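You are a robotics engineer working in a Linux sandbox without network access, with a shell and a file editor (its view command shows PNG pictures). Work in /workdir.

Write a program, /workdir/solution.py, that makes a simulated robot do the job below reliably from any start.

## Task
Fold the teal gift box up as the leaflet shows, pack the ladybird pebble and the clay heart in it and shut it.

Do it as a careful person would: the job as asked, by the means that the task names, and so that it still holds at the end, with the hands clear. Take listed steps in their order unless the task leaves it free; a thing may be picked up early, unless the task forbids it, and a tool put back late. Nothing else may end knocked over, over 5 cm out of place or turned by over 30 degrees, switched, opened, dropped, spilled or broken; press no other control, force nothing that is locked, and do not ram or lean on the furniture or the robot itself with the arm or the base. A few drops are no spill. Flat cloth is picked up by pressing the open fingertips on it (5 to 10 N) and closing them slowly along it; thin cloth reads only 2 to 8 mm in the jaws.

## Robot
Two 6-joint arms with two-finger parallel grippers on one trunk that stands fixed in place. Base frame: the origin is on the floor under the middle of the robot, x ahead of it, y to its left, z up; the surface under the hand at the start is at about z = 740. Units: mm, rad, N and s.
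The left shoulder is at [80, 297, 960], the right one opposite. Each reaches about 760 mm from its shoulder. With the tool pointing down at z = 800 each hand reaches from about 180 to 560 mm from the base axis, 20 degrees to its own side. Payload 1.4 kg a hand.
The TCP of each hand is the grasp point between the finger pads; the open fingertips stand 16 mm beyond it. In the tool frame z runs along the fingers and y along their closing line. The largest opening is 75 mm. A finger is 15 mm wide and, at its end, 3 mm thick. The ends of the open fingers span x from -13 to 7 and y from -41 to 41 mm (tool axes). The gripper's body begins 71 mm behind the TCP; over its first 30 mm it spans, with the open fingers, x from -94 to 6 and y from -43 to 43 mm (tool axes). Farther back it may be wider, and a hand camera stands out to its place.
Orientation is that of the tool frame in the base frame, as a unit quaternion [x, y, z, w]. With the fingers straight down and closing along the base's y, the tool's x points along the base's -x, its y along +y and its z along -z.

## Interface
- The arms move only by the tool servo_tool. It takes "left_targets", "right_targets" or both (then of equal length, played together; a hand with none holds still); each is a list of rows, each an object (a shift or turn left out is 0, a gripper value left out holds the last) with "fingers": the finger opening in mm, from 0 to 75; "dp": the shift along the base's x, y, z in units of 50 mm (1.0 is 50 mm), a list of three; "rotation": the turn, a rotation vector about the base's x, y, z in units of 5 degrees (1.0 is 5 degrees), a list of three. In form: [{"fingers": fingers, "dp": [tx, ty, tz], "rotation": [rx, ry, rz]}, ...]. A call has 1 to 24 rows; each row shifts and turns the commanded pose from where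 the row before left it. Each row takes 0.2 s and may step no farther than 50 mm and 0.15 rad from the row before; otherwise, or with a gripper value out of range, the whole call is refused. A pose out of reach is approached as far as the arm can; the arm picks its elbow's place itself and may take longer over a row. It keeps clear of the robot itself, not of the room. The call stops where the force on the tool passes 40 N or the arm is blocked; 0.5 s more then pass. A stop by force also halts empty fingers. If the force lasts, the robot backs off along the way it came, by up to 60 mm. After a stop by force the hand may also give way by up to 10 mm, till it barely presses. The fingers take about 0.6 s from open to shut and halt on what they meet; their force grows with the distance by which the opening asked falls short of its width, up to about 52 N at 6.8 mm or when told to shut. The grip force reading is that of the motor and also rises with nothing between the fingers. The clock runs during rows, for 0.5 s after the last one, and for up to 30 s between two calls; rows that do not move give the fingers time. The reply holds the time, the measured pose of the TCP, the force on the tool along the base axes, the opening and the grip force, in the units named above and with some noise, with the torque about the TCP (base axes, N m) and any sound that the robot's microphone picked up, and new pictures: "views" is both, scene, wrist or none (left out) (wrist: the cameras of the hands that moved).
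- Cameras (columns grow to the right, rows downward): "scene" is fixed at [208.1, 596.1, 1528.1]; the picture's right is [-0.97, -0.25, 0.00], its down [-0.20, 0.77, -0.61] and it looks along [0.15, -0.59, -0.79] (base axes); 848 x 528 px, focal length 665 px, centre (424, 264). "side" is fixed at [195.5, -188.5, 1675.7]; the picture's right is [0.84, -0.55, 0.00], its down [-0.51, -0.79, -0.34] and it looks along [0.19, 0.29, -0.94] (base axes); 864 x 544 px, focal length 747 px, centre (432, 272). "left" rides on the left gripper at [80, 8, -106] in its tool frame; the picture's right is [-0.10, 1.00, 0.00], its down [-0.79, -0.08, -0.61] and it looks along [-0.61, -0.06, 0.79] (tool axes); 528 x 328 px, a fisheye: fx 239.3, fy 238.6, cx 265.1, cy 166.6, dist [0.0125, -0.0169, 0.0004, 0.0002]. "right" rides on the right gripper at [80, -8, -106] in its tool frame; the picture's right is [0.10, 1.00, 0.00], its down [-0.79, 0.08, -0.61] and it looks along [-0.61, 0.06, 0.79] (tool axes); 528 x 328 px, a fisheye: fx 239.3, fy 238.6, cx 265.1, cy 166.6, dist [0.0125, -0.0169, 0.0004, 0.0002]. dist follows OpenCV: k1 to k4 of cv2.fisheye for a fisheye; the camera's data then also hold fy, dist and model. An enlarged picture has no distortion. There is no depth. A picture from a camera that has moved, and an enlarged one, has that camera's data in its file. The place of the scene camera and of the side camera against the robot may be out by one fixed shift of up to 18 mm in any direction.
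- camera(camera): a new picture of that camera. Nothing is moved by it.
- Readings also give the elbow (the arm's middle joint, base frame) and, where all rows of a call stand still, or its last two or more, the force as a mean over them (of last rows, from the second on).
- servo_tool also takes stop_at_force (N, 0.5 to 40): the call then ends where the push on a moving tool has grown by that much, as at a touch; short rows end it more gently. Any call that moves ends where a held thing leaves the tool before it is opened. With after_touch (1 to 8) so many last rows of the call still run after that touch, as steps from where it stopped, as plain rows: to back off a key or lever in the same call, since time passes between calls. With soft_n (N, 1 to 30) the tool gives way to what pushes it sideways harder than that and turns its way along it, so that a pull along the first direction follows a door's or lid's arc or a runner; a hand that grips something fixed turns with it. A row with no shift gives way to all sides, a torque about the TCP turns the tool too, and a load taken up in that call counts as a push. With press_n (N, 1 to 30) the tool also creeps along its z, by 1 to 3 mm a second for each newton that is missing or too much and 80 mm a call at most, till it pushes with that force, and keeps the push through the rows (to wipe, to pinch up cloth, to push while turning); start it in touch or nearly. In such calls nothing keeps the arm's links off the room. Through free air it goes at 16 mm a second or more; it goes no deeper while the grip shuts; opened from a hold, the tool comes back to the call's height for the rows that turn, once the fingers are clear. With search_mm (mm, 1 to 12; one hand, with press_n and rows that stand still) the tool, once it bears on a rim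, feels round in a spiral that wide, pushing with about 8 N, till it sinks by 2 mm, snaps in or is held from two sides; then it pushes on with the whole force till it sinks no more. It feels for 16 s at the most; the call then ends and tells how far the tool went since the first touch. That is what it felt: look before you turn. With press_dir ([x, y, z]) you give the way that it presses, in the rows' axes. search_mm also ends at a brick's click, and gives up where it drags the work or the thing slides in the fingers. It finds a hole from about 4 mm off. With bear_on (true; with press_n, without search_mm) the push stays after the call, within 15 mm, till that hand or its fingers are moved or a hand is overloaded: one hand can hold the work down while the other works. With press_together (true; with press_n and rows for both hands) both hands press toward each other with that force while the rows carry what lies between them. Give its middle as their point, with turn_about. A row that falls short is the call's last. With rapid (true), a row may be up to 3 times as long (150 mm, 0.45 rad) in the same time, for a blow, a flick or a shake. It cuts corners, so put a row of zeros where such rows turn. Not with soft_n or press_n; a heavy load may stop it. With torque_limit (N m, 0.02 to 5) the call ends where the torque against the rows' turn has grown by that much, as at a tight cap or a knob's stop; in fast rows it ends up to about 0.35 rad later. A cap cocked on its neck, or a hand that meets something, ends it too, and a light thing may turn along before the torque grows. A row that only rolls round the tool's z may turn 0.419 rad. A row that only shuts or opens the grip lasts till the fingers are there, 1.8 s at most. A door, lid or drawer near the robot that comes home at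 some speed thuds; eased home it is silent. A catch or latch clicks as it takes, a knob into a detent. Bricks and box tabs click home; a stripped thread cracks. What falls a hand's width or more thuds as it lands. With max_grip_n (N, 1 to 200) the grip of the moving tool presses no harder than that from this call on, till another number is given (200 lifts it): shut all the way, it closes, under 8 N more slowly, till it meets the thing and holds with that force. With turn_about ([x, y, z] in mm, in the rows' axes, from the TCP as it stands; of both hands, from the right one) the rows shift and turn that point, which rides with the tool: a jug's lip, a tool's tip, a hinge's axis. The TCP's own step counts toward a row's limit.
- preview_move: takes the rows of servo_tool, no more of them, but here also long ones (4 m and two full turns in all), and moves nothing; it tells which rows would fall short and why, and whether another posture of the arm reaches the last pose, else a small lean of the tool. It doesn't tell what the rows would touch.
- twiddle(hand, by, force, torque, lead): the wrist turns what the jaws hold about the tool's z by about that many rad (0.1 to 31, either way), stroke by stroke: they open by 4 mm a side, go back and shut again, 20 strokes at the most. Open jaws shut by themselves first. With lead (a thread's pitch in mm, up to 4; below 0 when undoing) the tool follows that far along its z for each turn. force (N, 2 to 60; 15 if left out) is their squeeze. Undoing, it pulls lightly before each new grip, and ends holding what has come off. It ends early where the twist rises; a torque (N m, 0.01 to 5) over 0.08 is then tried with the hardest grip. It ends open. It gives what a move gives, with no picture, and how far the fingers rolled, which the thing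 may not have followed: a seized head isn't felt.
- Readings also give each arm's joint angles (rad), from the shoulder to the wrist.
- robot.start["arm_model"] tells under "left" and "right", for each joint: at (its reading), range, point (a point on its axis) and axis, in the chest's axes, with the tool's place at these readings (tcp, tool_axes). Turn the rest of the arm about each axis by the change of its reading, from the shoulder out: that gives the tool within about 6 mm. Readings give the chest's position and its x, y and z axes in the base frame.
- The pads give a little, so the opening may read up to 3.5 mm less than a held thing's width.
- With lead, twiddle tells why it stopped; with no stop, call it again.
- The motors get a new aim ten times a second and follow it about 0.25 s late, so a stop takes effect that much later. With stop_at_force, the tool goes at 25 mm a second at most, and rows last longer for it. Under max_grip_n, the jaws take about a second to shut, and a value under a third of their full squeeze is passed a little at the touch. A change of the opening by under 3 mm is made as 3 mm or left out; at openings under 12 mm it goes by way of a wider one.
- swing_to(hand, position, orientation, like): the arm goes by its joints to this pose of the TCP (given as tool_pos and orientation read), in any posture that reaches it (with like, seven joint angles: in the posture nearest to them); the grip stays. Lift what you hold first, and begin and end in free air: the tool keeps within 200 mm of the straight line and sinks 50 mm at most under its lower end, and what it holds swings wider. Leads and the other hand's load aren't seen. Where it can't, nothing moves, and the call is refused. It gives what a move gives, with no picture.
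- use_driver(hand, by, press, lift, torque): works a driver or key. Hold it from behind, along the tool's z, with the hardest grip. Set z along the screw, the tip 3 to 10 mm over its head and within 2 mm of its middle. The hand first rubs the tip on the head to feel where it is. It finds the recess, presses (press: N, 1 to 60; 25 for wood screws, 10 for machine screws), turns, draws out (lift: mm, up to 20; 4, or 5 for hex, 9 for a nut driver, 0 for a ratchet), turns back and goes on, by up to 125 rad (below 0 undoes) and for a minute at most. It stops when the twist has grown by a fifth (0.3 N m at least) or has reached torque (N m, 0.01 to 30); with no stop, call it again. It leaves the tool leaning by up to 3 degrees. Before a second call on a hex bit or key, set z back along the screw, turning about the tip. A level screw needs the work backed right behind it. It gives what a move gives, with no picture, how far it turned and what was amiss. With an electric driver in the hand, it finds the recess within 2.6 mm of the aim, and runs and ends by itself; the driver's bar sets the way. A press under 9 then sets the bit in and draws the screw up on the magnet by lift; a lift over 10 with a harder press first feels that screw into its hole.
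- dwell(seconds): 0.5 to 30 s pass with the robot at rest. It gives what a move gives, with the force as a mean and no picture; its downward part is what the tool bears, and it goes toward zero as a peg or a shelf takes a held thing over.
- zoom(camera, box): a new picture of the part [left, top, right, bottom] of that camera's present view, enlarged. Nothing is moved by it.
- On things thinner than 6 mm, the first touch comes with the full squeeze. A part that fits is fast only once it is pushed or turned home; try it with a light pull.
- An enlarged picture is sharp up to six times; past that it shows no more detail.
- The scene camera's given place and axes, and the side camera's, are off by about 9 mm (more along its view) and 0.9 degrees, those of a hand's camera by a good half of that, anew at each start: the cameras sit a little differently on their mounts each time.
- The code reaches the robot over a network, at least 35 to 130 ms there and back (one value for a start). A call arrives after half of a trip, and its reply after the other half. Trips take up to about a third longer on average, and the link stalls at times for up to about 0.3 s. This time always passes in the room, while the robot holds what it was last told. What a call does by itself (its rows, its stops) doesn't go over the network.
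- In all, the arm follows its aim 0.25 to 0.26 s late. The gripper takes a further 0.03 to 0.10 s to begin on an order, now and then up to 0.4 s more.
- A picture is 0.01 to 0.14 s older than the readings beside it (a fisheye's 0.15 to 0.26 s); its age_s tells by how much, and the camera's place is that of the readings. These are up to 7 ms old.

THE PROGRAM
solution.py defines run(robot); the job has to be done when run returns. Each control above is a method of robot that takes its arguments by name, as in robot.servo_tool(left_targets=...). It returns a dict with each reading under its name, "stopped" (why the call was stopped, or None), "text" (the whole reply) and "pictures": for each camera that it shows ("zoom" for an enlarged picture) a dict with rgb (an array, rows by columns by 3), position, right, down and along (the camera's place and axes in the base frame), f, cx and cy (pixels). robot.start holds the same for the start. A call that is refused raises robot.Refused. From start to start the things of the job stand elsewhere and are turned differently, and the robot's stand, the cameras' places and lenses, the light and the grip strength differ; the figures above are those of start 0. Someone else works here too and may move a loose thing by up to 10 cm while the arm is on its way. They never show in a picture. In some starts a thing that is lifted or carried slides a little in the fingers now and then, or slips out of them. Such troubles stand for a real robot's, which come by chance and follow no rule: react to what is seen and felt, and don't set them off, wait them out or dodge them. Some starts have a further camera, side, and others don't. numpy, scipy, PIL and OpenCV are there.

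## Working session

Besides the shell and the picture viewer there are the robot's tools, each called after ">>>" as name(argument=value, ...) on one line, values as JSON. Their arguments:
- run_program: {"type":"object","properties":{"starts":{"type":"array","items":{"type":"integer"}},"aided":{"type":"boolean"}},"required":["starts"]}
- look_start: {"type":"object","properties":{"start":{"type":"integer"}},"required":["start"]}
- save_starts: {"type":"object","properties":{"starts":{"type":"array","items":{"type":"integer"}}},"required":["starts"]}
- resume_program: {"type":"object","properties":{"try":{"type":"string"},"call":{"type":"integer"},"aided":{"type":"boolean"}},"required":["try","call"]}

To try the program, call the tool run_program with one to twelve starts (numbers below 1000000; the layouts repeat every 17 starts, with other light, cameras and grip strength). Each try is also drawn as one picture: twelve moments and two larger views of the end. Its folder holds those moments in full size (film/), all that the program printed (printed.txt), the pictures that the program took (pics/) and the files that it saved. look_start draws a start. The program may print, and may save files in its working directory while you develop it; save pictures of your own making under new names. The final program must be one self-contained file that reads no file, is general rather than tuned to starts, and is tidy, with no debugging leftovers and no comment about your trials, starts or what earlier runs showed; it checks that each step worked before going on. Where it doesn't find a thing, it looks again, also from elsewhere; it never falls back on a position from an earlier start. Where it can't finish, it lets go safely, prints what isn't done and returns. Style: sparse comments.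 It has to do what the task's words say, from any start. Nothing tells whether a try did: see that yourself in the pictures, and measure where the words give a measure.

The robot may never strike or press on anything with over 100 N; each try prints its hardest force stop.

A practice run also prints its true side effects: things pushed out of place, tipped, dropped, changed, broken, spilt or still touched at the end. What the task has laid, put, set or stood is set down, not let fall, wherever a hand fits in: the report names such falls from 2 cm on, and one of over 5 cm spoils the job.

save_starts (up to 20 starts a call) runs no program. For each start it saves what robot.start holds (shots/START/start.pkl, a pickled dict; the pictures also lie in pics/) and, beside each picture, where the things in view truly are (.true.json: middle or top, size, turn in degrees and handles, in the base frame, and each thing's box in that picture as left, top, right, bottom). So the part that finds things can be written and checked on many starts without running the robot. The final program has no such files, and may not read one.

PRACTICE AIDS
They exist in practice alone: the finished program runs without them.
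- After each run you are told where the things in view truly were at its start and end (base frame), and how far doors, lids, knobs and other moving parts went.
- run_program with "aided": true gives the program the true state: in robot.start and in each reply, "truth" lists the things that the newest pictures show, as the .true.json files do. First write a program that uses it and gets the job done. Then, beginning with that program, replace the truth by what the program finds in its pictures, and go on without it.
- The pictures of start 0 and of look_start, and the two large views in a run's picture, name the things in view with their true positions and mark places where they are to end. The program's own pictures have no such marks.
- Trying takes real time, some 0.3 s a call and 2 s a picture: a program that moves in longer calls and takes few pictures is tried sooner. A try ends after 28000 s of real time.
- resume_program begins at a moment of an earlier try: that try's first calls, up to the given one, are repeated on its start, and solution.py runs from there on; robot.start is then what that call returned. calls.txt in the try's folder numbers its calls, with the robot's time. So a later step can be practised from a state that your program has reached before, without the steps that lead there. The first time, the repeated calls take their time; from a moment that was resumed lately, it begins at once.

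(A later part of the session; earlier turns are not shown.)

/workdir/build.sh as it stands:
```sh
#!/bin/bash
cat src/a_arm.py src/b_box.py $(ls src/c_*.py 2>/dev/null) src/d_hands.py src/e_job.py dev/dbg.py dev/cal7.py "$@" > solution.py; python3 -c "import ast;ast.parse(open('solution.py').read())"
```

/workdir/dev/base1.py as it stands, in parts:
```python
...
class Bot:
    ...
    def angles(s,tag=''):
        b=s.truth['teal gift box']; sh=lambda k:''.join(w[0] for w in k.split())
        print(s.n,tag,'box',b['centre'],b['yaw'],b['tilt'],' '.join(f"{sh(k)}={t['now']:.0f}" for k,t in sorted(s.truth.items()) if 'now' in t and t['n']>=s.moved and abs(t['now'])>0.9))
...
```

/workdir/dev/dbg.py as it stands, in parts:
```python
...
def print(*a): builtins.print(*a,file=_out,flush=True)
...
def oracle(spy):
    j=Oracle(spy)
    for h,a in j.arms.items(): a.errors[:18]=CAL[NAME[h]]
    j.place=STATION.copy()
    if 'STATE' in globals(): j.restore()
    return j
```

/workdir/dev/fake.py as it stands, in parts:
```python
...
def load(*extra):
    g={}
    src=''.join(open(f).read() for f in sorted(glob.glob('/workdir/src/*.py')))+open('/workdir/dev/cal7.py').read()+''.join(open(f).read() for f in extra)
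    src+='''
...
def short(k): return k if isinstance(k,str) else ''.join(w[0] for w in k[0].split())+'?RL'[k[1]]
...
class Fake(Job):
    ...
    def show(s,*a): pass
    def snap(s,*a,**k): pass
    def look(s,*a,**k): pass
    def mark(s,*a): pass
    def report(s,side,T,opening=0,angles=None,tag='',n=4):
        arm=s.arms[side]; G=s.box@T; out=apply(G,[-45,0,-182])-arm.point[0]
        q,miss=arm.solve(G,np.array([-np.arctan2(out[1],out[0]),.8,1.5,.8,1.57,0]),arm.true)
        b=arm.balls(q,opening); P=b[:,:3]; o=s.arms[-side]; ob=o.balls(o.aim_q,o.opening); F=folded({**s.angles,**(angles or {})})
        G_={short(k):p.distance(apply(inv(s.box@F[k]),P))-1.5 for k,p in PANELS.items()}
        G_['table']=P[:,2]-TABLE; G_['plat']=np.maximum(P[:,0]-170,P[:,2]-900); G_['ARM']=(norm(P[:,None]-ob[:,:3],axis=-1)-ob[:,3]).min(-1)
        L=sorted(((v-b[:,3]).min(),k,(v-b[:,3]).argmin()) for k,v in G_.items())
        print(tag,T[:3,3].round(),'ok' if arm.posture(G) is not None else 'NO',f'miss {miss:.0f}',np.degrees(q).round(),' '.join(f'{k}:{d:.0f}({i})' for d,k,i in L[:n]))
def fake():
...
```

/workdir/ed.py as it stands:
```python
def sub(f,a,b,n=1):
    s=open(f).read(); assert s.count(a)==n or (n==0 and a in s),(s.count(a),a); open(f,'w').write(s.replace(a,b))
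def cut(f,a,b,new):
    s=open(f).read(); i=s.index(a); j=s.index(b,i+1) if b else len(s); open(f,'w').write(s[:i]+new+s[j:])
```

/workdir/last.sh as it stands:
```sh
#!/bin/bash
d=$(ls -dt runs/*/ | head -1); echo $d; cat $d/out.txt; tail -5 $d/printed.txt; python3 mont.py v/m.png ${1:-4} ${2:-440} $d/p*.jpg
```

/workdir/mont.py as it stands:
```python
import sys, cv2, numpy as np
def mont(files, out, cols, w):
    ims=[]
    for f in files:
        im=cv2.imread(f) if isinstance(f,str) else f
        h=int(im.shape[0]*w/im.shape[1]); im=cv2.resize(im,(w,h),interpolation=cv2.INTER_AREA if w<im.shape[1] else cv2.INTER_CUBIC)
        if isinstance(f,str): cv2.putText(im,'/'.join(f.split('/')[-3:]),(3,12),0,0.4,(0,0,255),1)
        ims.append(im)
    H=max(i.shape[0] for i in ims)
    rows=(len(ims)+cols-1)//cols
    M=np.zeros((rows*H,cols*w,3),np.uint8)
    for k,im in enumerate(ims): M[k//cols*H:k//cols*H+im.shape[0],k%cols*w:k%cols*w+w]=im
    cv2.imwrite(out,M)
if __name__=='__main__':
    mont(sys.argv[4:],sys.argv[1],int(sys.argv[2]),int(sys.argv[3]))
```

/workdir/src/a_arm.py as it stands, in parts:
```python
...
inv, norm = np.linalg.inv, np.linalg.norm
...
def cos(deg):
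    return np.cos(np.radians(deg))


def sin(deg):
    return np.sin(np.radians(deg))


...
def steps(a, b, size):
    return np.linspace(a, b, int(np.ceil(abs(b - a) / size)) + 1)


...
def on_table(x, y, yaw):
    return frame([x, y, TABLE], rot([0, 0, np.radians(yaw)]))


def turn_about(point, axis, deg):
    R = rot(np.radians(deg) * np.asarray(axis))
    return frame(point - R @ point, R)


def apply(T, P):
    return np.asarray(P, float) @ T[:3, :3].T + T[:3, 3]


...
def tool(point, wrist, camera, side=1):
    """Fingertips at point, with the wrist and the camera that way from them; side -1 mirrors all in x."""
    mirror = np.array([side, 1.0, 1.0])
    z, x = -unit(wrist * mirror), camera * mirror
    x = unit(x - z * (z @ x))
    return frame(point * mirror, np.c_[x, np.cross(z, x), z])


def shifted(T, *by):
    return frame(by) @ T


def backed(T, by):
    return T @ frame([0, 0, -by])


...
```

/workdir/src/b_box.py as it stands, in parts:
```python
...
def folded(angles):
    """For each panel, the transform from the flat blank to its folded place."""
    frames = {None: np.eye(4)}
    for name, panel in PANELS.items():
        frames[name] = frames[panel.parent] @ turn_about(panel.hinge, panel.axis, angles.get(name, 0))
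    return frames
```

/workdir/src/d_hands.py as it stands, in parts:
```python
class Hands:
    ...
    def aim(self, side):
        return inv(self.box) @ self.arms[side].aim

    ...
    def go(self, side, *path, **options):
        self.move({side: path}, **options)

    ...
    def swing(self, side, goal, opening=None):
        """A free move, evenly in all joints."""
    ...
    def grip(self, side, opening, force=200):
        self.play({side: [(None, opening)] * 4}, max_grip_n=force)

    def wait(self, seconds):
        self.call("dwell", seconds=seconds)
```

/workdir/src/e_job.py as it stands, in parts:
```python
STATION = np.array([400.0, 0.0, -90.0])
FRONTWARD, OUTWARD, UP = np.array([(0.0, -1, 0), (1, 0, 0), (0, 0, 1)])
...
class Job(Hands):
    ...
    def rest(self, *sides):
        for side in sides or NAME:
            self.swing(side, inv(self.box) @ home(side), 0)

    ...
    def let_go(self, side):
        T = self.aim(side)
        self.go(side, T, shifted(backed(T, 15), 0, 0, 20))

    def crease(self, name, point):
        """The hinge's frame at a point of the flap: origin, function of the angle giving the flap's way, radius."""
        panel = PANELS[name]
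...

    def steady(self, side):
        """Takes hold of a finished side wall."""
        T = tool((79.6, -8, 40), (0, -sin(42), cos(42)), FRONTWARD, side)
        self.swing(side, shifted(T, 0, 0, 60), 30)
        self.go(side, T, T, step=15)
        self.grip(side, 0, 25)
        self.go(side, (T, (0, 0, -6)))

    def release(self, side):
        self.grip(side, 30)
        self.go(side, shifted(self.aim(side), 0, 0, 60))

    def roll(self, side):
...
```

View /workdir/v/m.png

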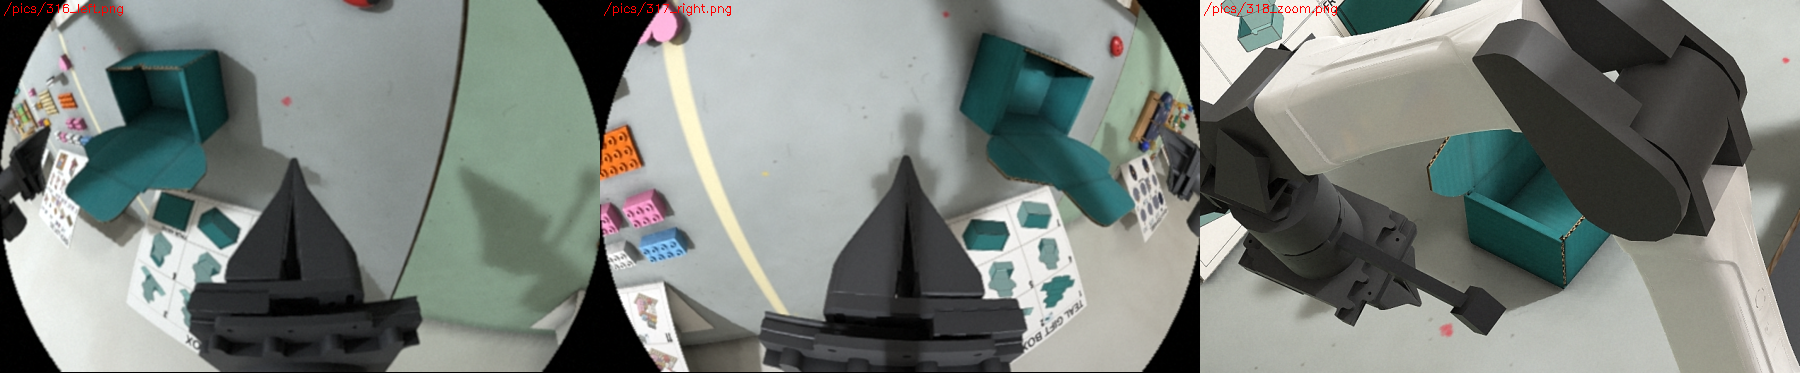

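```bash
cd /workdir
cat > t11.py <<'E'
import sys; sys.path.insert(0,'dev')
from fake import load
globals().update(load('runs/083_start7/mark_rollL.txt'))
j=fake(); j.place=STATION.copy(); j.angles.update(front=89,back=90)
print({short(k):round(v) for k,v in j.angles.items()})
j.steady(-1)
for slant,cam in ((30,OUTWARD),(50,OUTWARD),(70,OUTWARD),(50,-OUTWARD),(70,-OUTWARD)):
  for a in (0,30,60,80,100):
    T=turn_about(np.array([0,49,156.8]),[1,0,0],a)@tool((25,49,172),(sin(slant),0,cos(slant)),cam,1)
    j.report(1,T,3,dict(tuck=a),f'{slant} {cam[0]} {a}',5)
print('wing')
for slant,cam in ((48,UP),(60,UP),(60,OUTWARD),(70,OUTWARD)):
  for a,o in ((0,75),(90,75),(170,8)):
    T=tool((72.3+38*cos(a),49-38*sin(a)+o/2,108),(sin(slant),0,cos(slant)),cam,1)
    j.report(1,T,o,{'tuck':50,('wing',1):a},f'{slant} {cam} {a}',5)
E
python3 t11.py
```

```text
{'front': 89, 'back': 90, 'lid': -1, 'tuck': -1, 'feL': 89, 'beL': 89, 'wL': 0, 'oL': 90, 'tL': 93, 'iL': 86, 'feR': 89, 'beR': 89, 'wR': 0, 'oR': 90, 'tR': 92, 'iR': 88}
30 1.0 0 [ 25.  49. 172.] ok miss 0 [ 32.  35.  72.  55.  66. -60.] tuck:-10(11) lid:13(8) wR:25(10) ARM:46(24) wL:71(15)
30 1.0 30 [ 25.  41. 170.] ok miss 0 [ 40.  13. 112.  11.  85. -61.] tuck:-10(11) ARM:-5(24) lid:14(8) wR:31(10) wL:83(15)
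30 1.0 60 [ 25.  36. 164.] ok miss 0 [ 48.  12. 140. -39. 104. -72.] tuck:-11(11) ARM:-9(22) lid:15(8) wR:42(8) plat:50(30)
30 1.0 80 [ 25.  34. 159.] ok miss 0 [ 51.  30. 148. -82. 112. -85.] tuck:-11(11) plat:3(31) ARM:8(22) lid:15(8) wR:43(8)
30 1.0 100 [ 25.  34. 154.] NO miss 127 [ 52.  47. 148. -88. 114. -99.] plat:-11(31) front:0(5) iR:4(6) tR:4(6) oR:4(18)
50 1.0 0 [ 25.  49. 172.] ok miss 0 [ 25.  27.  91.  34.  47. -60.] tuck:-11(12) lid:12(8) wR:22(10) ARM:72(24) back:93(29)
50 1.0 30 [ 25.  41. 170.] ok miss 0 [ 30.  11. 124.  -7.  61. -64.] tuck:-10(12) lid:13(8) wR:25(10) ARM:37(24) back:90(29)
50 1.0 60 [ 25.  36. 164.] ok miss 0 [ 36.  14. 147. -53.  74. -76.] tuck:-11(11) lid:13(8) wR:32(10) ARM:34(22) plat:65(31)
50 1.0 80 [ 25.  34. 159.] NO miss 15 [ 39.  32. 153. -88.  79. -87.] tuck:-8(12) lid:15(8) plat:16(31) wR:36(29) ARM:47(22)
50 1.0 100 [ 25.  34. 154.] NO miss 223 [ 15.  54. 118.  88.   2.  84.] wR:11(29) front:46(6) oR:53(5) feR:54(5) iR:57(5)
70 1.0 0 [ 25.  49. 172.] ok miss 0 [ 19.  26. 108.   4.  28. -51.] tuck:-10(11) lid:10(8) wR:16(10) back:66(29) ARM:80(0)
70 1.0 30 [ 25.  41. 170.] ok miss 0 [ 22.  17. 130. -29.  37. -61.] tuck:-10(11) lid:11(8) wR:17(10) back:66(29) ARM:72(5)
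70 1.0 60 [ 25.  36. 164.] ok miss 0 [ 25.  23. 145. -66.  44. -76.] tuck:-11(11) lid:12(8) wR:21(10) back:68(29) front:68(30)
70 1.0 80 [ 25.  34. 159.] NO miss 24 [ 26.  36. 148. -88.  47. -88.] tuck:-3(12) lid:14(8) wR:21(28) plat:46(32) front:51(18)
70 1.0 100 [ 25.  34. 154.] NO miss 153 [ 16.  57. 108.  88.   2.  91.] wR:-10(29) front:34(6) lid:39(29) oR:41(5) tR:41(7)
50 -1.0 0 [ 25.  49. 172.] ok miss 0 [ 17.  31. 102.  27.  44. 110.] tuck:-11(3) lid:6(5) wR:8(3) ARM:79(8) back:94(23)
50 -1.0 30 [ 25.  41. 170.] ok miss 0 [ 19.  21. 126. -13.  53. 106.] tuck:-11(3) lid:7(5) wR:9(3) ARM:55(29) back:83(22)
50 -1.0 60 [ 25.  36. 164.] ok miss 0 [ 21.  25. 141. -57.  60.  98.] tuck:-11(3) lid:9(3) wR:10(3) ARM:46(29) back:65(22)
50 -1.0 80 [ 25.  34. 159.] NO miss 0 [ 22.  37. 145. -87.  63.  91.] tuck:-11(3) lid:9(3) wR:9(13) back:55(22) plat:61(32)
50 -1.0 100 [ 25.  34. 154.] NO miss 102 [ 22.  46. 144. -88.  62.  81.] wR:15(7) oR:17(14) tR:17(14) iR:19(12) lid:21(3)
70 -1.0 0 [ 25.  49. 172.] NO miss 11 [ 15.  36. 113.  -4.  26. 118.] tuck:-10(3) wR:-7(5) lid:-6(3) back:50(23) oR:72(15)
70 -1.0 30 [ 25.  41. 170.] ok miss 0 [ 15.  35. 124. -34.  31. 112.] tuck:-11(3) wR:-10(15) lid:-6(3) back:46(22) oR:66(22)
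70 -1.0 60 [ 25.  36. 164.] ok miss 0 [ 16.  39. 130. -63.  35. 100.] wR:-14(15) tuck:-11(3) lid:-5(3) back:45(22) oR:65(22)
70 -1.0 80 [ 25.  34. 159.] ok miss 0 [ 16.  44. 131. -82.  37.  91.] wR:-14(15) tuck:-10(3) lid:-5(3) back:47(22) table:55(30)
70 -1.0 100 [ 25.  34. 154.] NO miss 43 [ 16.  50. 130. -88.  37.  82.] wR:-21(15) lid:-4(11) tuck:3(4) table:31(30) back:36(19)
wing
48 [0. 0. 1.] 0 [110.  86. 108.] ok miss 0 [ 5. 44. 93. 37. 44. 91.] wR:-8(9) lid:35(8) back:42(9) oR:51(8) tR:51(8)
48 [0. 0. 1.] 90 [ 72.  48. 108.] ok miss 0 [ 11.  37. 106.  24.  45. 100.] wR:-3(8) lid:29(1) tuck:35(2) beR:41(0) oR:42(9)
48 [0. 0. 1.] 170 [ 35.  46. 108.] ok miss 0 [ 16.  37. 107.  18.  46. 108.] lid:-10(2) wR:-9(3) tuck:2(4) back:38(5) iR:39(11)
60 [0. 0. 1.] 0 [110.  86. 108.] ok miss 0 [ 3. 49. 93. 33. 32. 89.] wR:-7(9) lid:36(8) back:38(9) oR:51(8) tR:51(8)
60 [0. 0. 1.] 90 [ 72.  48. 108.] ok miss 0 [  9.  42. 109.  15.  33. 101.] wR:-2(8) lid:30(1) beR:38(1) oR:39(9) tR:39(9)
60 [0. 0. 1.] 170 [ 35.  46. 108.] ok miss 0 [ 14.  41. 111.   4.  34. 111.] lid:-10(2) wR:-9(2) tuck:13(4) back:23(7) oR:27(13)
60 [1. 0. 0.] 0 [110.  86. 108.] ok miss 0 [  9.  38.  93.  33.  33. -79.] wR:-9(1) lid:36(0) back:41(0) tuck:49(3) oR:51(0)
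60 [1. 0. 0.] 90 [ 72.  48. 108.] ok miss 0 [ 15.  31. 107.  18.  35. -67.] wR:-2(0) tuck:23(5) lid:27(9) beR:40(8) tR:41(0)
60 [1. 0. 0.] 170 [ 35.  46. 108.] ok miss 0 [ 20.  31. 107.  10.  37. -59.] tuck:-17(5) lid:-11(11) wR:-10(12) back:42(8) iR:54(8)
70 [1. 0. 0.] 0 [110.  86. 108.] ok miss 0 [  6.  41.  96.  28.  22. -80.] wR:-9(1) lid:36(0) table:38(29) back:41(0) oR:50(0)
70 [1. 0. 0.] 90 [ 72.  48. 108.] ok miss 0 [ 12.  33. 111.   6.  24. -64.] wR:-2(0) tuck:27(11) lid:28(9) table:38(29) beR:39(8)
70 [1. 0. 0.] 170 [ 35.  46. 108.] ok miss 0 [ 18.  33. 113.  -7.  27. -53.] lid:-13(13) wR:-10(13) tuck:-9(5) table:38(29) back:41(8)
```

```bash
cd /workdir; python3 - <<'E'
from ed import *
f='src/e_job.py'
sub(f,'''    def steady(self, side):
        """Takes hold of a finished side wall."""
        T = tool((79.6, -8, 40), (0, -sin(42), cos(42)), FRONTWARD, side)
        self.swing(side, shifted(T, 0, 0, 60), 30)
        self.go(side, T, T, step=15)
        self.grip(side, 0, 25)
        self.go(side, (T, (0, 0, -6)))
''','''    def steady(self, side, force=6):
        """Takes hold of a finished side wall."""
        T = tool((79.6, -14, 43), (0, -sin(43), cos(43)), FRONTWARD, side)
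        self.swing(side, shifted(T, 0, -30, 45), 30)
        self.go(side, T, T, step=15)
        self.grip(side, 0, 25)
        self.go(side, (T, (0, 0, -force)))
''')
sub(f,'''        self.grip(side, 30)
        self.go(side, shifted(self.aim(side), 0, 0, 60))
''','''        T = self.aim(side)
        self.go(side, T, T)
        self.grip(side, 30)
        self.go(side, shifted(T, 0, -5, 15), shifted(T, 0, -35, 55), step=15)
''')
open(f,'a').write('''
    def bend_tuck(self, side):
        """Pinches the tuck flap and tips it forward, while pushing the lid back against its stop."""
        def pinch(lid, tuck):
            return folded({**self.angles, "lid": lid, "tuck": tuck})["tuck"] @ tool((32, 220, 1.5), (sin(38), cos(38), 0), OUTWARD, side)

        T = pinch(self.angles["lid"], self.angles["tuck"])
        self.swing(side, backed(T, 65), 36)
        self.go(side, T, T, step=20)
        self.grip(side, 0, 30)
        path = [(pinch(-8, a), (0, 3, 0, 200, 0, 0)) for a in steps(self.angles["tuck"], 80, 6)]
        self.go(side, *path)
        self.wait(4)
        self.show("tuck", side); self.snap("tuck", side, -side)
        T = pinch(-4, 42)
        self.go(side, *[p[0] for p in path[:-7:-1]], T)
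        self.grip(side, 30)
        self.go(side, backed(T, 70))

    def fold_wing(self, side):
        """One finger takes the wing round, then the jaws squeeze it against the lid."""
        lid = folded(self.angles)["lid"]

        def hand(a, opening):
            return lid @ tool((72.3 + 36 * cos(a) + 1.5 * sin(a), 148, 36 * sin(a) - 3 * cos(a) - opening / 2), (sin(68), cos(68), 0), OUTWARD, side)

        push = lambda a: np.interp(a, (0, 25, 110, 140), (0, 3.8, 3.3, 0)) * np.array([-side * sin(a), -cos(a), 0])
        path = [(hand(a, opening), push(a), opening) for a in steps(self.angles["wing", side], 170, 10) for opening in [np.interp(a, (100, 170), (55, 8))]]
        self.swing(side, shifted(backed(path[0][0], 25), 0, 20, 0), 55)
        self.go(side, shifted(path[0][0], 0, 10, 0), *path, step=12)
        self.wait(4)
        self.show("wing", side); self.snap("wing", side, -side)
        back = [(T, (0, 0, 0), opening) for T, _, opening in path[:-10:-1]]
        self.go(side, *back, backed(back[-1][0], 45))

    def shut(self, side):
        """One fingertip curls the tuck flap in while the other brings the lid down."""
        def hand(lid, tuck, load=(0, 0, 0)):
            frames, lean = folded({**self.angles, "lid": lid, "tuck": tuck}), lid / 3
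            front, across = apply(frames["tuck"], (0, 240, -0.5)), np.array([0, cos(lean), sin(lean)])
            opening = -apply(inv(frames["lid"]), front)[2] / (across @ frames["lid"][:3, 2]) + max(0, 110 - tuck) / 4
            return tool(front + across * opening / 2, (0.2, -sin(lean), cos(lean)), OUTWARD, side), load, opening

        lid, tuck = self.angles["lid"], self.angles["tuck"]
        path = [hand(lid, a, np.interp(a, (tuck, 85), (0, 4.5)) * np.array([0, -cos(a + 10), -sin(a + 10)])) for a in steps(tuck, 114, 8)]
        path += [hand(a, 114, (0, np.interp(a, (0, 55), (-1.5, 1.5)), -5)) for a in steps(lid, 62, 4)[1:]]
        self.swing(side, shifted(path[0][0], 0, 10, 40), path[0][2])
        self.go(side, shifted(path[0][0], 0, 4, 6), *path, step=12)
        self.show("shut", side); self.snap("shut", side, -side)
        T, _, opening = path[-1]
        heel = T[:3, 3] + opening / 2 * np.array([0, cos(62 / 3), sin(62 / 3)])
        path = []
        for a in steps(62, 92, 4):
            wide = np.interp(a, (62, 72), (opening, 70))
            move = apply(turn_about(np.array([0, 49, 62.5]), OUTWARD, a - 62), heel) - heel - (wide - opening) / 2 * np.array([0, cos(62 / 3), sin(62 / 3)])
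            path.append((shifted(T, *move), (0, 0, -5), wide))
        self.go(side, *path, (path[-1][0], (0, 0, -15)))
        self.wait(8)
        self.show("shut", side); self.snap("shut", side, -side)
        self.go(side, path[-1][0], shifted(path[-1][0], 0, -10, 70))
''')
E
cat > dev/x2.py <<'E'
def main(spy):
    j=oracle(spy); j.angles.update(front=89,back=90)
    j.steady(-1,15); j.look(); j.trace=3
    j.bend_tuck(1); j.look(); j.mark('tuck')
    j.fold_wing(1); j.release(-1); j.rest(-1); j.look()
    j.steady(1,15); j.look(); j.fold_wing(-1); j.release(1); j.rest(); j.look(); j.mark('wings')
    j.trace=2; j.shut(1); j.rest(); j.look(); j.wait(10); j.look()
E
./build.sh runs/083_start7/mark_rollL.txt dev/x2.py
```

```text
(no output)
```

>>> resume_program(try="083_start7", call=273, aided=true)

```text
start 7: the program ran to its end; ended at 476 s after 0 calls; force stops 0; side effects: none; picture: runs/084_start7/film.png
truly, at the start (base frame, mm): teal gift box middle [364.0, -8.0, 741.0], turned -98.0 degrees; ladybird pebble middle [286.0, 249.0, 751.0], turned -126.0 degrees; teal gift box inside top [368.0, -8.0, 743.0], turned -98.0 degrees; clay heart middle [290.0, -398.0, 748.0], turned -104.0 degrees; teal gift box right inner wall middle [340.0, -187.0, 741.0], turned to -0.0 degrees (shut 90.0, open 0.0); teal gift box right wall top middle [345.0, -154.0, 741.0], turned to -0.0 degrees (shut 90.0, open 0.0); teal gift box right outer wall middle [349.0, -121.0, 741.0], turned to -0.0 degrees (shut 90.0, open 0.0); teal gift box right back ear middle [428.0, -118.0, 741.0], turned to 0.0 degrees (shut 90.0, open 0.0); teal gift box right lid wing middle [507.0, -122.0, 741.0], turned to 0.0 degrees (shut 90.0, open 0.0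); teal gift box right front ear middle [273.0, -98.0, 741.0], turned to -0.0 degrees (shut 90.0, open 0.0); teal gift box left front ear middle [300.0, 103.0, 741.0], turned to -0.0 degrees (shut 90.0, open 0.0); teal gift box front wall middle [286.0, 3.0, 741.0], turned to 0.0 degrees (shut 90.0, open 0.0); teal gift box back wall middle [443.0, -18.0, 741.0], turned to -0.0 degrees (shut 90.0, open 0.0); teal gift box left outer wall middle [379.0, 105.0, 741.0], turned to -0.0 degrees (shut 90.0, open 0.0); teal gift box left wall top middle [384.0, 139.0, 741.0], turned to -0.0 degrees (shut 90.0, open 0.0); teal gift box lid middle [520.0, -28.0, 741.0], turned to -0.0 degrees (shut 90.0, open 0.0)
truly, at the end (base frame, mm): teal gift box middle [387.0, -7.0, 741.0], turned -96.0 degrees; ladybird pebble middle [286.0, 249.0, 751.0], turned -126.0 degrees; teal gift box inside top [391.0, -8.0, 743.0], turned -96.0 degrees; clay heart middle [290.0, -398.0, 748.0], turned -104.0 degrees; teal gift box right lid wing middle [426.0, -106.0, 850.0], turned to 0.3 degrees (shut 90.0, open 0.0); teal gift box right wall top middle [378.0, -87.0, 802.0], turned to 91.7 degrees (shut 90.0, open 0.0); teal gift box left lid wing middle [446.0, 81.0, 850.0], turned to 0.0 degrees (shut 90.0, open 0.0); teal gift box right outer wall middle [378.0, -90.0, 772.0], turned to 89.5 degrees (shut 90.0, open 0.0); teal gift box left wall top middle [395.0, 72.0, 802.0], turned to 93.2 degrees (shut 90.0, open 0.0); teal gift box right inner wall middle [378.0, -83.0, 773.0], turned to 87.6 degrees (shut 90.0, open 0.0); teal gift box left outer wall middle [396.0, 76.0, 772.0], turned to 89.5 degrees (shut 90.0, open 0.0); teal gift box left front ear middle [368.0, 75.0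, 771.0], turned to 89.4 degrees (shut 90.0, open 0.0); teal gift box left inner wall middle [395.0, 69.0, 772.0], turned to 86.1 degrees (shut 90.0, open 0.0); teal gift box left back ear middle [423.0, 69.0, 771.0], turned to 89.4 degrees (shut 90.0, open 0.0); teal gift box tuck flap middle [437.0, -13.0, 924.0], turned to -0.6 degrees (shut 90.0, open 0.0); teal gift box lid middle [436.0, -13.0, 850.0], turned to -0.6 degrees (shut 90.0, open 0.0)
truly, parts that move: teal gift box right inner wall turns from 90 (shut) to 0 (open) degrees: -0 at the start, -0 to 87.6 on the way, 87.6 at the end; teal gift box right wall top turns from 90 (shut) to 0 (open) degrees: -0 at the start, -0 to 93.4 on the way, 91.7 at the end; teal gift box right outer wall turns from 90 (shut) to 0 (open) degrees: -0 at the start, -0 to 89.9 on the way, 89.5 at the end; teal gift box right back ear turns from 90 (shut) to 0 (open) degrees: 0 at the start, 0 to 0 on the way, 0 at the end; teal gift box right lid wing turns from 90 (shut) to 0 (open) degrees: 0 at the start, 0 to 0.5 on the way, 0.3 at the end; teal gift box right front ear turns from 90 (shut) to 0 (open) degrees: -0 at the start, -0 to -0 on the way, -0 at the end; teal gift box left front ear turns from 90 (shut) to 0 (open) degrees: -0 at the start, -0 to 100.3 on the way, 89.4 at the end; teal gift box front wall turns from 90 (shut) to 0 (open) degrees: 0 at the start, 0 to 89.2 on the way, 89.2 at the end
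```

```bash
cd /workdir; ./last.sh 6 320 | sed -E 's/ (feL|beL|oL|tL|iL|feR|beR|oR|tR|iR)=(8[5-9]|9[0-4])//g'
```

```text
runs/084_start7/
TROUBLE the left arm can't reach [352.  76. 828.][ WARN:0@0.006] global loadsave.cpp:275 findDecoder imread_('runs/084_start7//p*.jpg'): can't open/read file: check file path/integrity
Traceback (most recent call last):
  File "/workdir/mont.py", line 15, in <module>
    mont(sys.argv[4:],sys.argv[1],int(sys.argv[2]),int(sys.argv[3]))
    ~~~~^^^^^^^^^^^^^^^^^^^^^^^^^^^^^^^^^^^^^^^^^^^^^^^^^^^^^^^^^^^^
  File "/workdir/mont.py", line 6, in mont
    h=int(im.shape[0]*w/im.shape[1]); im=cv2.resize(im,(w,h),interpolation=cv2.INTER_AREA if w<im.shape[1] else cv2.INTER_CUBIC)
          ^^^^^^^^
AttributeError: 'NoneType' object has no attribute 'shape'
```

```bash
cd /workdir; python3 - <<'E'
from ed import *
f='src/e_job.py'
sub(f,'''    def steady(self, side, force=6):
        """Takes hold of a finished side wall."""
        T = tool((79.6, -14, 43), (0, -sin(43), cos(43)), FRONTWARD, side)
        self.swing(side, shifted(T, 0, -30, 45), 30)
''','''    def steady(self, side, force=6, y=-14, lean=43):
        """Takes hold of a finished side wall."""
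        T = tool((79.6, y, 43), (0, -sin(lean), cos(lean)), FRONTWARD, side)
        self.swing(side, shifted(T, 0, -12, 42), 30)
''')
sub(f,'shifted(T, 0, -5, 15), shifted(T, 0, -35, 55)','shifted(T, 0, -5, 15), shifted(T, 0, -15, 48)')
sub(f,'''    def release(''','''    def drag(self, side, place):
        """Moves the tray by the wall in this hand."""
        T = inv(self.box) @ on_table(*place) @ self.aim(side)
        self.go(side, T, T, step=12)
        self.place = np.array(place, float)

    def release(''')
E
sed -i 's/j.steady(-1,15); j.look(); j.trace=3/j.steady(-1,0,15,35); j.drag(-1,(440,0,-90)); j.release(-1); j.look(); j.steady(-1,15); j.look(); j.trace=3/' dev/x2.py
./build.sh runs/083_start7/mark_rollL.txt dev/x2.py
cat > last.sh <<'E'
#!/bin/bash
d=$(ls -dt runs/*/ | head -1); echo $d; sed -E 's/ (feL|beL|oL|tL|iL|feR|beR|oR|tR|iR|front|back)=(8[6-9]|9[0-4])//g' $d/out.txt; tail -5 $d/printed.txt; python3 mont.py v/m.png ${1:-4} ${2:-440} $d/p*.jpg 2>/dev/null
E
```

```text
(no output)
```

>>> resume_program(try="083_start7", call=273, aided=true)

```text
start 7: the program ran to its end; ended at 604 s after 95 calls; force stops 0; side effects: none; picture: runs/085_start7/film.png
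truly, at the start (base frame, mm): teal gift box middle [364.0, -8.0, 741.0], turned -98.0 degrees; ladybird pebble middle [286.0, 249.0, 751.0], turned -126.0 degrees; teal gift box inside top [368.0, -8.0, 743.0], turned -98.0 degrees; clay heart middle [290.0, -398.0, 748.0], turned -104.0 degrees; teal gift box right inner wall middle [340.0, -187.0, 741.0], turned to -0.0 degrees (shut 90.0, open 0.0); teal gift box right wall top middle [345.0, -154.0, 741.0], turned to -0.0 degrees (shut 90.0, open 0.0); teal gift box right outer wall middle [349.0, -121.0, 741.0], turned to -0.0 degrees (shut 90.0, open 0.0); teal gift box right back ear middle [428.0, -118.0, 741.0], turned to 0.0 degrees (shut 90.0, open 0.0); teal gift box right lid wing middle [507.0, -122.0, 741.0], turned to 0.0 degrees (shut 90.0, open 0.0); teal gift box right front ear middle [273.0, -98.0, 741.0], turned to -0.0 degrees (shut 90.0, open 0.0); teal gift box left front ear middle [300.0, 103.0, 741.0], turned to -0.0 degrees (shut 90.0, open 0.0); teal gift box front wall middle [286.0, 3.0, 741.0], turned to 0.0 degrees (shut 90.0, open 0.0); teal gift box back wall middle [443.0, -18.0, 741.0], turned to -0.0 degrees (shut 90.0, open 0.0); teal gift box left outer wall middle [379.0, 105.0, 741.0], turned to -0.0 degrees (shut 90.0, open 0.0); teal gift box left wall top middle [384.0, 139.0, 741.0], turned to -0.0 degrees (shut 90.0, open 0.0); teal gift box lid middle [520.0, -28.0, 741.0], turned to -0.0 degrees (shut 90.0, open 0.0)
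truly, at the end (base frame, mm): teal gift box middle [439.0, 0.0, 741.0], turned -91.0 degrees; ladybird pebble middle [286.0, 249.0, 751.0], turned -126.0 degrees; teal gift box inside top [443.0, 0.0, 743.0], turned -91.0 degrees; clay heart middle [290.0, -398.0, 748.0], turned -104.0 degrees; teal gift box left wall top middle [440.0, 80.0, 803.0], turned to 90.3 degrees (shut 90.0, open 0.0); teal gift box right wall top middle [438.0, -80.0, 802.0], turned to 91.2 degrees (shut 90.0, open 0.0); teal gift box right lid wing middle [465.0, -68.0, 849.0], turned to 100.1 degrees (shut 90.0, open 0.0); teal gift box left lid wing middle [467.0, 68.0, 849.0], turned to 100.6 degrees (shut 90.0, open 0.0); teal gift box left outer wall middle [440.0, 84.0, 772.0], turned to 89.6 degrees (shut 90.0, open 0.0); teal gift box right outer wall middle [438.0, -83.0, 772.0], turned to 89.5 degrees (shut 90.0, open 0.0); teal gift box left inner wall middle [440.0, 77.0, 773.0], turned to 89.0 degrees (shut 90.0, open 0.0); teal gift box right inner wall middle [438.0, -76.0, 773.0], turned to 88.1 degrees (shut 90.0, open 0.0); teal gift box tuck flap middle [470.0, 0.0, 918.0], turned to 38.6 degrees (shut 90.0, open 0.0); teal gift box lid middle [488.0, 0.0, 850.0], turned to 0.9 degrees (shut 90.0, open 0.0); teal gift box front wall middle [390.0, 1.0, 772.0], turned to 89.5 degrees (shut 90.0, open 0.0); white one-by-four window frame middle [322.0, -493.0, 761.0], turned 93.0 degrees
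truly, parts that move: teal gift box right inner wall turns from 90 (shut) to 0 (open) degrees: -0 at the start, -0 to 88.7 on the way, 88.1 at the end; teal gift box right wall top turns from 90 (shut) to 0 (open) degrees: -0 at the start, -0 to 92.7 on the way, 91.2 at the end; teal gift box right outer wall turns from 90 (shut) to 0 (open) degrees: -0 at the start, -0 to 90.4 on the way, 89.5 at the end; teal gift box right back ear turns from 90 (shut) to 0 (open) degrees: 0 at the start, 0 to 0 on the way, 0 at the end; teal gift box right lid wing turns from 90 (shut) to 0 (open) degrees: 0 at the start, 0 to 171.1 on the way, 100.1 at the end; teal gift box right front ear turns from 90 (shut) to 0 (open) degrees: -0 at the start, -0 to 90 on the way, 89.4 at the end; teal gift box left front ear turns from 90 (shut) to 0 (open) degrees: -0 at the start, -0 to 90 on the way, 89.8 at the end; teal gift box front wall turns from 90 (shut) to 0 (open) degrees: 0 at the start, 0 to 89.5 on the way, 89.5 at the end
```

```bash
cd /workdir; ./last.sh 6 320
```

```text
runs/085_start7/
286 t=492 look [439.0, -2.0, 741.0] -91.0 0
294 t=500 look [439.0, 0.0, 741.0] -92.0 0
   298 3 [ 34.  69. 168.] e [ 2.  7. -3.] [ 1. -1. -0.] F [-3.  8.  2.] o 2.2 g 33.4 [440.0, 0.0, 742.0] -91.0 lid=-6 tuck=12
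   299 6 [ 35.  61. 169.] e [ 3.  4. -2.] [ 0. -0. -1.] F [-3.  5.  1.] o 2.2 g 33.5 [440.0, 0.0, 742.0] -91.0 lid=-3 tuck=25
   300 9 [ 34.  56. 168.] e [ 2.  3. -1.] [ 0. -0. -1.] F [-2.  4.  0.] o 2.2 g 33.0 [440.0, 0.0, 742.0] -91.0 lid=-2 tuck=41
   301 12 [ 35.  51. 164.] e [ 3.  2. -0.] [-0. -0. -1.] F [ 0. -2.  2.] o 2.2 g 32.9 [440.0, 0.0, 742.0] -91.0 tuck=57
   302 15 [ 35.  49. 161.] e [3. 2. 1.] [-0. -0. -1.] F [-1. -1.  4.] o 2.2 g 33.5 [440.0, 0.0, 741.0] -91.0 tuck=74
303 tuck R p [ 34.7  48.9 161.4] err [2.7 1.4 0.7] F [-0.4 -0.2  2.5] o 2.2 g 32.9 q [ 39.  25. 141. -65.  92. -82.]
305 t=519 tuck [440.0, 0.0, 741.0] -91.0 0 tuck=74
312 t=524 look [440.0, 0.0, 741.0] -91.0 0 tuck=39
MARK tuck 312
   314 3 [108.  72.  95.] e [ 0. -4. -5.] [-2.  0.  0.] F [ 2.  7. -1.] o 55.2 g 0.1 [440.0, 0.0, 741.0] -91.0 lid=3 wR=9
   315 6 [99. 48. 93.] e [ -2. -10.  -7.] [-3.  0.  0.] F [ 4.  6. -1.] o 55.2 g 0.1 [439.0, 0.0, 742.0] -92.0 lid=5 wR=43
   316 9 [82. 38. 98.] e [-4. -9. -3.] [-2.  1.  1.] F [ 2.  1. -2.] o 55.4 g 0.0 [439.0, 0.0, 742.0] -92.0 lid=3 wR=79
   317 12 [ 62.  38. 100.] e [-6. -5. -1.] [-0.  1.  1.] F [ 1.  3. -1.] o 55.4 g 0.0 [439.0, 0.0, 742.0] -92.0 wR=112
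   318 15 [51. 39. 99.] e [ 1. -0. -2.] [-0.  0.  0.] F [ 1.  7. -2.] o 34.6 g 0.2 [439.0, 0.0, 742.0] -92.0 lid=-2 tuck=39 wR=134
   319 18 [ 42.  43. 100.] e [ 3. -1. -0.] [-0. -0. -0.] F [ 2. -4.  1.] o 15.0 g 1.2 [439.0, 0.0, 742.0] -91.0 lid=-2 tuck=39 wR=160
   320 21 [ 41.  46. 101.] e [ 4. -1.  0.] [-1. -0. -0.] F [ 2. -5.  0.] o 8.3 g 1.1 [439.0, 0.0, 742.0] -91.0 lid=-2 tuck=39 wR=171
321 wing R p [ 40.7  45.8 100.6] err [ 3.6 -0.8  0.1] F [ 1.8 -4.2  1. ] o 8.3 g 1.2 q [ 16.  40. 100.   5.  29. -57.]
323 t=543 wing [439.0, 0.0, 742.0] -91.0 0 lid=-2 tuck=39 wR=171
   324 3 [45. 40. 95.] e [ 3. -2. -5.] [-1. -0. -0.] F [-1.  1. -0.] o 21.4 g 0.6 [439.0, 0.0, 742.0] -91.0 tuck=39 wR=151
   325 6 [57. 35. 94.] e [ 2. -4. -6.] [-1. -0. -0.] F [-2.  1. -1.] o 41.8 g 0.3 [439.0, 0.0, 741.0] -91.0 wR=124
   326 9 [ 74.  43. 101.] e [1. 0. 0.] [ 0. -0. -0.] F [-1. -1.  1.] o 54.7 g 0.0 [439.0, 0.0, 741.0] -91.0 tuck=39 wR=101
   327 12 [116.  43. 115.] e [ 1. -0. -3.] [-0. -0. -0.] F [-1. -1. -3.] o 54.7 g 0.1 [439.0, 0.0, 741.0] -91.0 wR=100
335 t=556 look [439.0, -1.0, 741.0] -91.0 0 tuck=39 wR=100
344 t=569 look [439.0, 1.0, 742.0] -91.0 0 tuck=39 wR=100
   346 3 [-109.   71.   95.] e [-1. -3. -6.] [-0. -0.  0.] F [-3.  8. -2.] o 55.0 g 0.0 [439.0, 1.0, 742.0] -91.0 lid=3 wL=11 wR=100
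   347 6 [-97.  47.  94.] e [ 4. -9. -7.] [-1. -0. -0.] F [-3.  6. -2.] o 55.0 g 0.0 [438.0, 2.0, 742.0] -90.0 lid=3 wL=49 wR=102
   348 9 [-81.  37.  96.] e [ 5. -8. -5.] [-1. -1. -1.] F [-3.  5. -2.] o 55.0 g 0.1 [438.0, 1.0, 743.0] -90.0 lid=3 wL=78 wR=100
   349 12 [-62.  38.  99.] e [ 6. -4. -1.] [ 1. -1. -1.] F [-4. -1. -1.] o 55.2 g 0.3 [438.0, 1.0, 743.0] -90.0 wL=106 wR=100
   350 15 [-52.  36.  96.] e [-2. -2. -4.] [ 0. -0.  0.] F [-3. -1.  1.] o 34.4 g 0.1 [438.0, 1.0, 743.0] -91.0 wL=126 wR=100
   351 18 [-45.  43.  98.] e [-6.  0. -3.] [0. 1. 1.] F [-3. -8.  2.] o 13.1 g 0.9 [438.0, 1.0, 743.0] -91.0 wL=160 wR=100
   352 21 [-41.  46.  99.] e [-4.  1. -1.] [1. 0. 1.] F [-2. -6.  1.] o 7.7 g 0.7 [439.0, 1.0, 743.0] -91.0 wL=172 wR=100
353 wing L p [-41.1  46.   99.4] err [-4.   1.  -1.1] F [-1.  -2.1  0.5] o 7.7 g 1.2 q [ 14.  41.  98.  10.  25. -55.]
355 t=587 wing [439.0, 1.0, 743.0] -91.0 1 wL=172 wR=100
   356 3 [-44.  40.  95.] e [-2. -1. -5.] [1. 0. 0.] F [-0.  5. -0.] o 21.9 g 0.2 [439.0, 1.0, 742.0] -91.0 wL=149 wR=100
   357 6 [-57.  33.  92.] e [-1. -5. -8.] [-0.  0. -0.] F [ 2. -2. -1.] o 41.8 g 0.2 [439.0, 1.0, 742.0] -91.0 wL=118 wR=100
   358 9 [-74.  41.  98.] e [-1. -1. -3.] [1. 0. 0.] F [ 3. -6.  0.] o 55.4 g 0.0 [439.0, 1.0, 742.0] -91.0 wL=101 wR=100
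   359 12 [-117.   41.  114.] e [-1. -1. -3.] [ 1.  0. -0.] F [ 2. -6.  0.] o 55.4 g 0.2 [439.0, 1.0, 742.0] -91.0 wL=101 wR=100
368 t=604 look [439.0, 0.0, 741.0] -91.0 0 tuck=39 wL=101 wR=100
MARK wings 368
TROUBLE the right arm can't reach [495.  -0. 966.]
```

```bash
cd /workdir
python3 - <<'E'
from ed import *
f='src/e_job.py'
sub(f,'"tuck": tuck}), lid / 3','"tuck": tuck}), lid / 3 + (114 - tuck) / 3')
sub(f,'(0.2, -sin(lean), cos(lean)), OUTWARD, side), load','(0.5, -sin(lean), cos(lean)), OUTWARD, side), load')
sub(f,'shifted(path[0][0], 0, 10, 40), path[0][2])','shifted(path[0][0], 0, 10, 30), path[0][2])')
E
cat > t11.py <<'E'
import sys; sys.path.insert(0,'dev')
from fake import load
globals().update(load('runs/085_start7/mark_wings.txt'))
j=fake(); j.angles.update(front=89,back=90)
def go(side,*path,**k):
    for p in path[::3]: j.report(side,p[0] if isinstance(p,tuple) else p,p[2] if isinstance(p,tuple) and len(p)>2 else 0,tag=str(round(p[2]) if isinstance(p,tuple) and len(p)>2 else ''))
j.go=go; j.swing=lambda s,T,o: j.report(s,T,o)
j.shut(1)
E
python3 t11.py
```

```text
 [  0.  55. 225.] ok miss 0 [ 38.  27.  77.  37.  85. -60.] tuck:23(0) lid:58(0) wR:92(0) wL:95(0)
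 [  0.  49. 201.] ok miss 0 [ 39.  26.  84.  32.  85. -60.] tuck:23(1) lid:41(0) wR:81(0) wL:85(0)
45 [  0.  41. 187.] ok miss 0 [ 38.  29.  82.  35.  82. -58.] tuck:-9(1) lid:33(0) wR:71(0) wL:74(0)
45 [  0.  35. 172.] ok miss 0 [ 37.  34.  75.  43.  78. -57.] tuck:-4(2) lid:19(8) wR:65(0) wL:69(0)
40 [  0.  32. 155.] ok miss 0 [ 35.  40.  67.  51.  73. -57.] tuck:-8(4) lid:-1(8) wR:59(10) wL:64(0)
35 [  0.  26. 142.] ok miss 0 [ 35.  43.  65.  53.  71. -57.] tuck:-9(9) lid:-5(9) wR:53(2) wL:60(1)
36 [  0.  12. 133.] ok miss 0 [ 37.  36.  78.  43.  74. -56.] tuck:-12(12) lid:9(9) wR:49(2) wL:56(1)
37 [  0.  -0. 122.] ok miss 0 [ 39.  32.  88.  33.  76. -55.] tuck:-19(14) lid:22(9) wR:44(2) wL:51(3)
39 [  0.  -9. 109.] ok miss 0 [ 40.  29.  97.  24.  79. -54.] tuck:-8(15) lid:32(12) wR:40(12) front:45(0)
42 [  0. -15.  95.] ok miss 0 [ 42.  27. 104.  16.  82. -54.] tuck:5(15) front:27(0) wR:34(12) lid:37(14)
47 [  0. -17.  80.] ok miss 0 [ 43.  27. 110.   7.  85. -54.] front:10(0) tuck:18(15) wR:28(14) lid:39(8)
47 [  0. -17.  80.] ok miss 0 [ 43.  27. 110.   7.  85. -54.] front:10(0) tuck:18(15) wR:28(14) lid:39(8)
70 [  0. -32.  66.] ok miss 0 [ 45.  27. 114.   3.  86. -53.] front:10(0) wR:23(14) tuck:27(15) wL:40(13)
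70 [  0. -34.  57.] ok miss 0 [ 45.  28. 115.   1.  86. -52.] front:12(0) wR:22(14) tuck:35(15) wL:36(15)
 [  0. -35.  50.] ok miss 0 [ 45.  29. 116.  -0.  86. -52.] front:-1(1) wR:27(16) wL:46(22) base:46(0)
 [  0. -35.  50.] ok miss 0 [ 45.  29. 116.  -0.  86. -52.] front:-1(1) wR:27(16) wL:46(22) base:46(0)
```

```bash
cd /workdir; cat > dev/x2.py <<'E'
def main(spy):
    j=oracle(spy); j.angles.update(front=89,back=90)
    j.trace=2; j.shut(1); j.rest(); j.look(); j.wait(10); j.look()
E
./build.sh runs/085_start7/mark_wings.txt dev/x2.py
```

```text
(no output)
```

>>> resume_program(try="085_start7", call=368, aided=true)

```text
start 7: the program ran to its end; ended at 664 s after 40 calls; force stops 0; side effects: none; picture: runs/086_start7/film.png
truly, at the start (base frame, mm): teal gift box middle [364.0, -8.0, 741.0], turned -98.0 degrees; ladybird pebble middle [286.0, 249.0, 751.0], turned -126.0 degrees; teal gift box inside top [368.0, -8.0, 743.0], turned -98.0 degrees; clay heart middle [290.0, -398.0, 748.0], turned -104.0 degrees; teal gift box right inner wall middle [340.0, -187.0, 741.0], turned to -0.0 degrees (shut 90.0, open 0.0); teal gift box right wall top middle [345.0, -154.0, 741.0], turned to -0.0 degrees (shut 90.0, open 0.0); teal gift box right outer wall middle [349.0, -121.0, 741.0], turned to -0.0 degrees (shut 90.0, open 0.0); teal gift box right back ear middle [428.0, -118.0, 741.0], turned to 0.0 degrees (shut 90.0, open 0.0); teal gift box right lid wing middle [507.0, -122.0, 741.0], turned to 0.0 degrees (shut 90.0, open 0.0); teal gift box right front ear middle [273.0, -98.0, 741.0], turned to -0.0 degrees (shut 90.0, open 0.0); teal gift box left front ear middle [300.0, 103.0, 741.0], turned to -0.0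 degrees (shut 90.0, open 0.0); teal gift box front wall middle [286.0, 3.0, 741.0], turned to 0.0 degrees (shut 90.0, open 0.0); teal gift box back wall middle [443.0, -18.0, 741.0], turned to -0.0 degrees (shut 90.0, open 0.0); teal gift box left outer wall middle [379.0, 105.0, 741.0], turned to -0.0 degrees (shut 90.0, open 0.0); teal gift box left wall top middle [384.0, 139.0, 741.0], turned to -0.0 degrees (shut 90.0, open 0.0); teal gift box lid middle [520.0, -28.0, 741.0], turned to -0.0 degrees (shut 90.0, open 0.0)
truly, at the end (base frame, mm): teal gift box middle [462.0, -2.0, 741.0], turned -86.0 degrees; ladybird pebble middle [286.0, 249.0, 751.0], turned -126.0 degrees; teal gift box inside top [466.0, -2.0, 743.0], turned -86.0 degrees; clay heart middle [290.0, -398.0, 748.0], turned -104.0 degrees; teal gift box left wall top middle [457.0, 78.0, 803.0], turned to 90.3 degrees (shut 90.0, open 0.0); teal gift box right wall top middle [467.0, -82.0, 802.0], turned to 91.1 degrees (shut 90.0, open 0.0); teal gift box right lid wing middle [464.0, -70.0, 815.0], turned to 100.0 degrees (shut 90.0, open 0.0); teal gift box left lid wing middle [455.0, 66.0, 815.0], turned to 100.4 degrees (shut 90.0, open 0.0); teal gift box left outer wall middle [457.0, 81.0, 772.0], turned to 89.6 degrees (shut 90.0, open 0.0); teal gift box right outer wall middle [467.0, -85.0, 772.0], turned to 89.6 degrees (shut 90.0, open 0.0); teal gift box left inner wall middle [457.0, 74.0, 773.0], turned to 89.1 degrees (shut 90.0, open 0.0); teal gift box right inner wall middle [467.0, -78.0, 773.0], turned to 88.2 degrees (shut 90.0, open 0.0); teal gift box tuck flap middle [409.0, -5.0, 859.0], turned to 44.1 degrees (shut 90.0, open 0.0); teal gift box lid middle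 [473.0, -1.0, 832.0], turned to 50.8 degrees (shut 90.0, open 0.0); teal gift box front wall middle [413.0, -5.0, 772.0], turned to 90.8 degrees (shut 90.0, open 0.0); white one-by-four window frame middle [322.0, -493.0, 761.0], turned 93.0 degrees
truly, parts that move: teal gift box right inner wall turns from 90 (shut) to 0 (open) degrees: -0 at the start, -0 to 88.7 on the way, 88.2 at the end; teal gift box right wall top turns from 90 (shut) to 0 (open) degrees: -0 at the start, -0 to 92.7 on the way, 91.1 at the end; teal gift box right outer wall turns from 90 (shut) to 0 (open) degrees: -0 at the start, -0 to 90.4 on the way, 89.6 at the end; teal gift box right back ear turns from 90 (shut) to 0 (open) degrees: 0 at the start, 0 to 0 on the way, 0 at the end; teal gift box right lid wing turns from 90 (shut) to 0 (open) degrees: 0 at the start, 0 to 171.1 on the way, 100 at the end; teal gift box right front ear turns from 90 (shut) to 0 (open) degrees: -0 at the start, -0 to 89.4 on the way, 89.4 at the end; teal gift box left front ear turns from 90 (shut) to 0 (open) degrees: -0 at the start, -0 to 90 on the way, 89.8 at the end; teal gift box front wall turns from 90 (shut) to 0 (open) degrees: 0 at the start, 0 to 91.2 on the way, 90.8 at the end
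```

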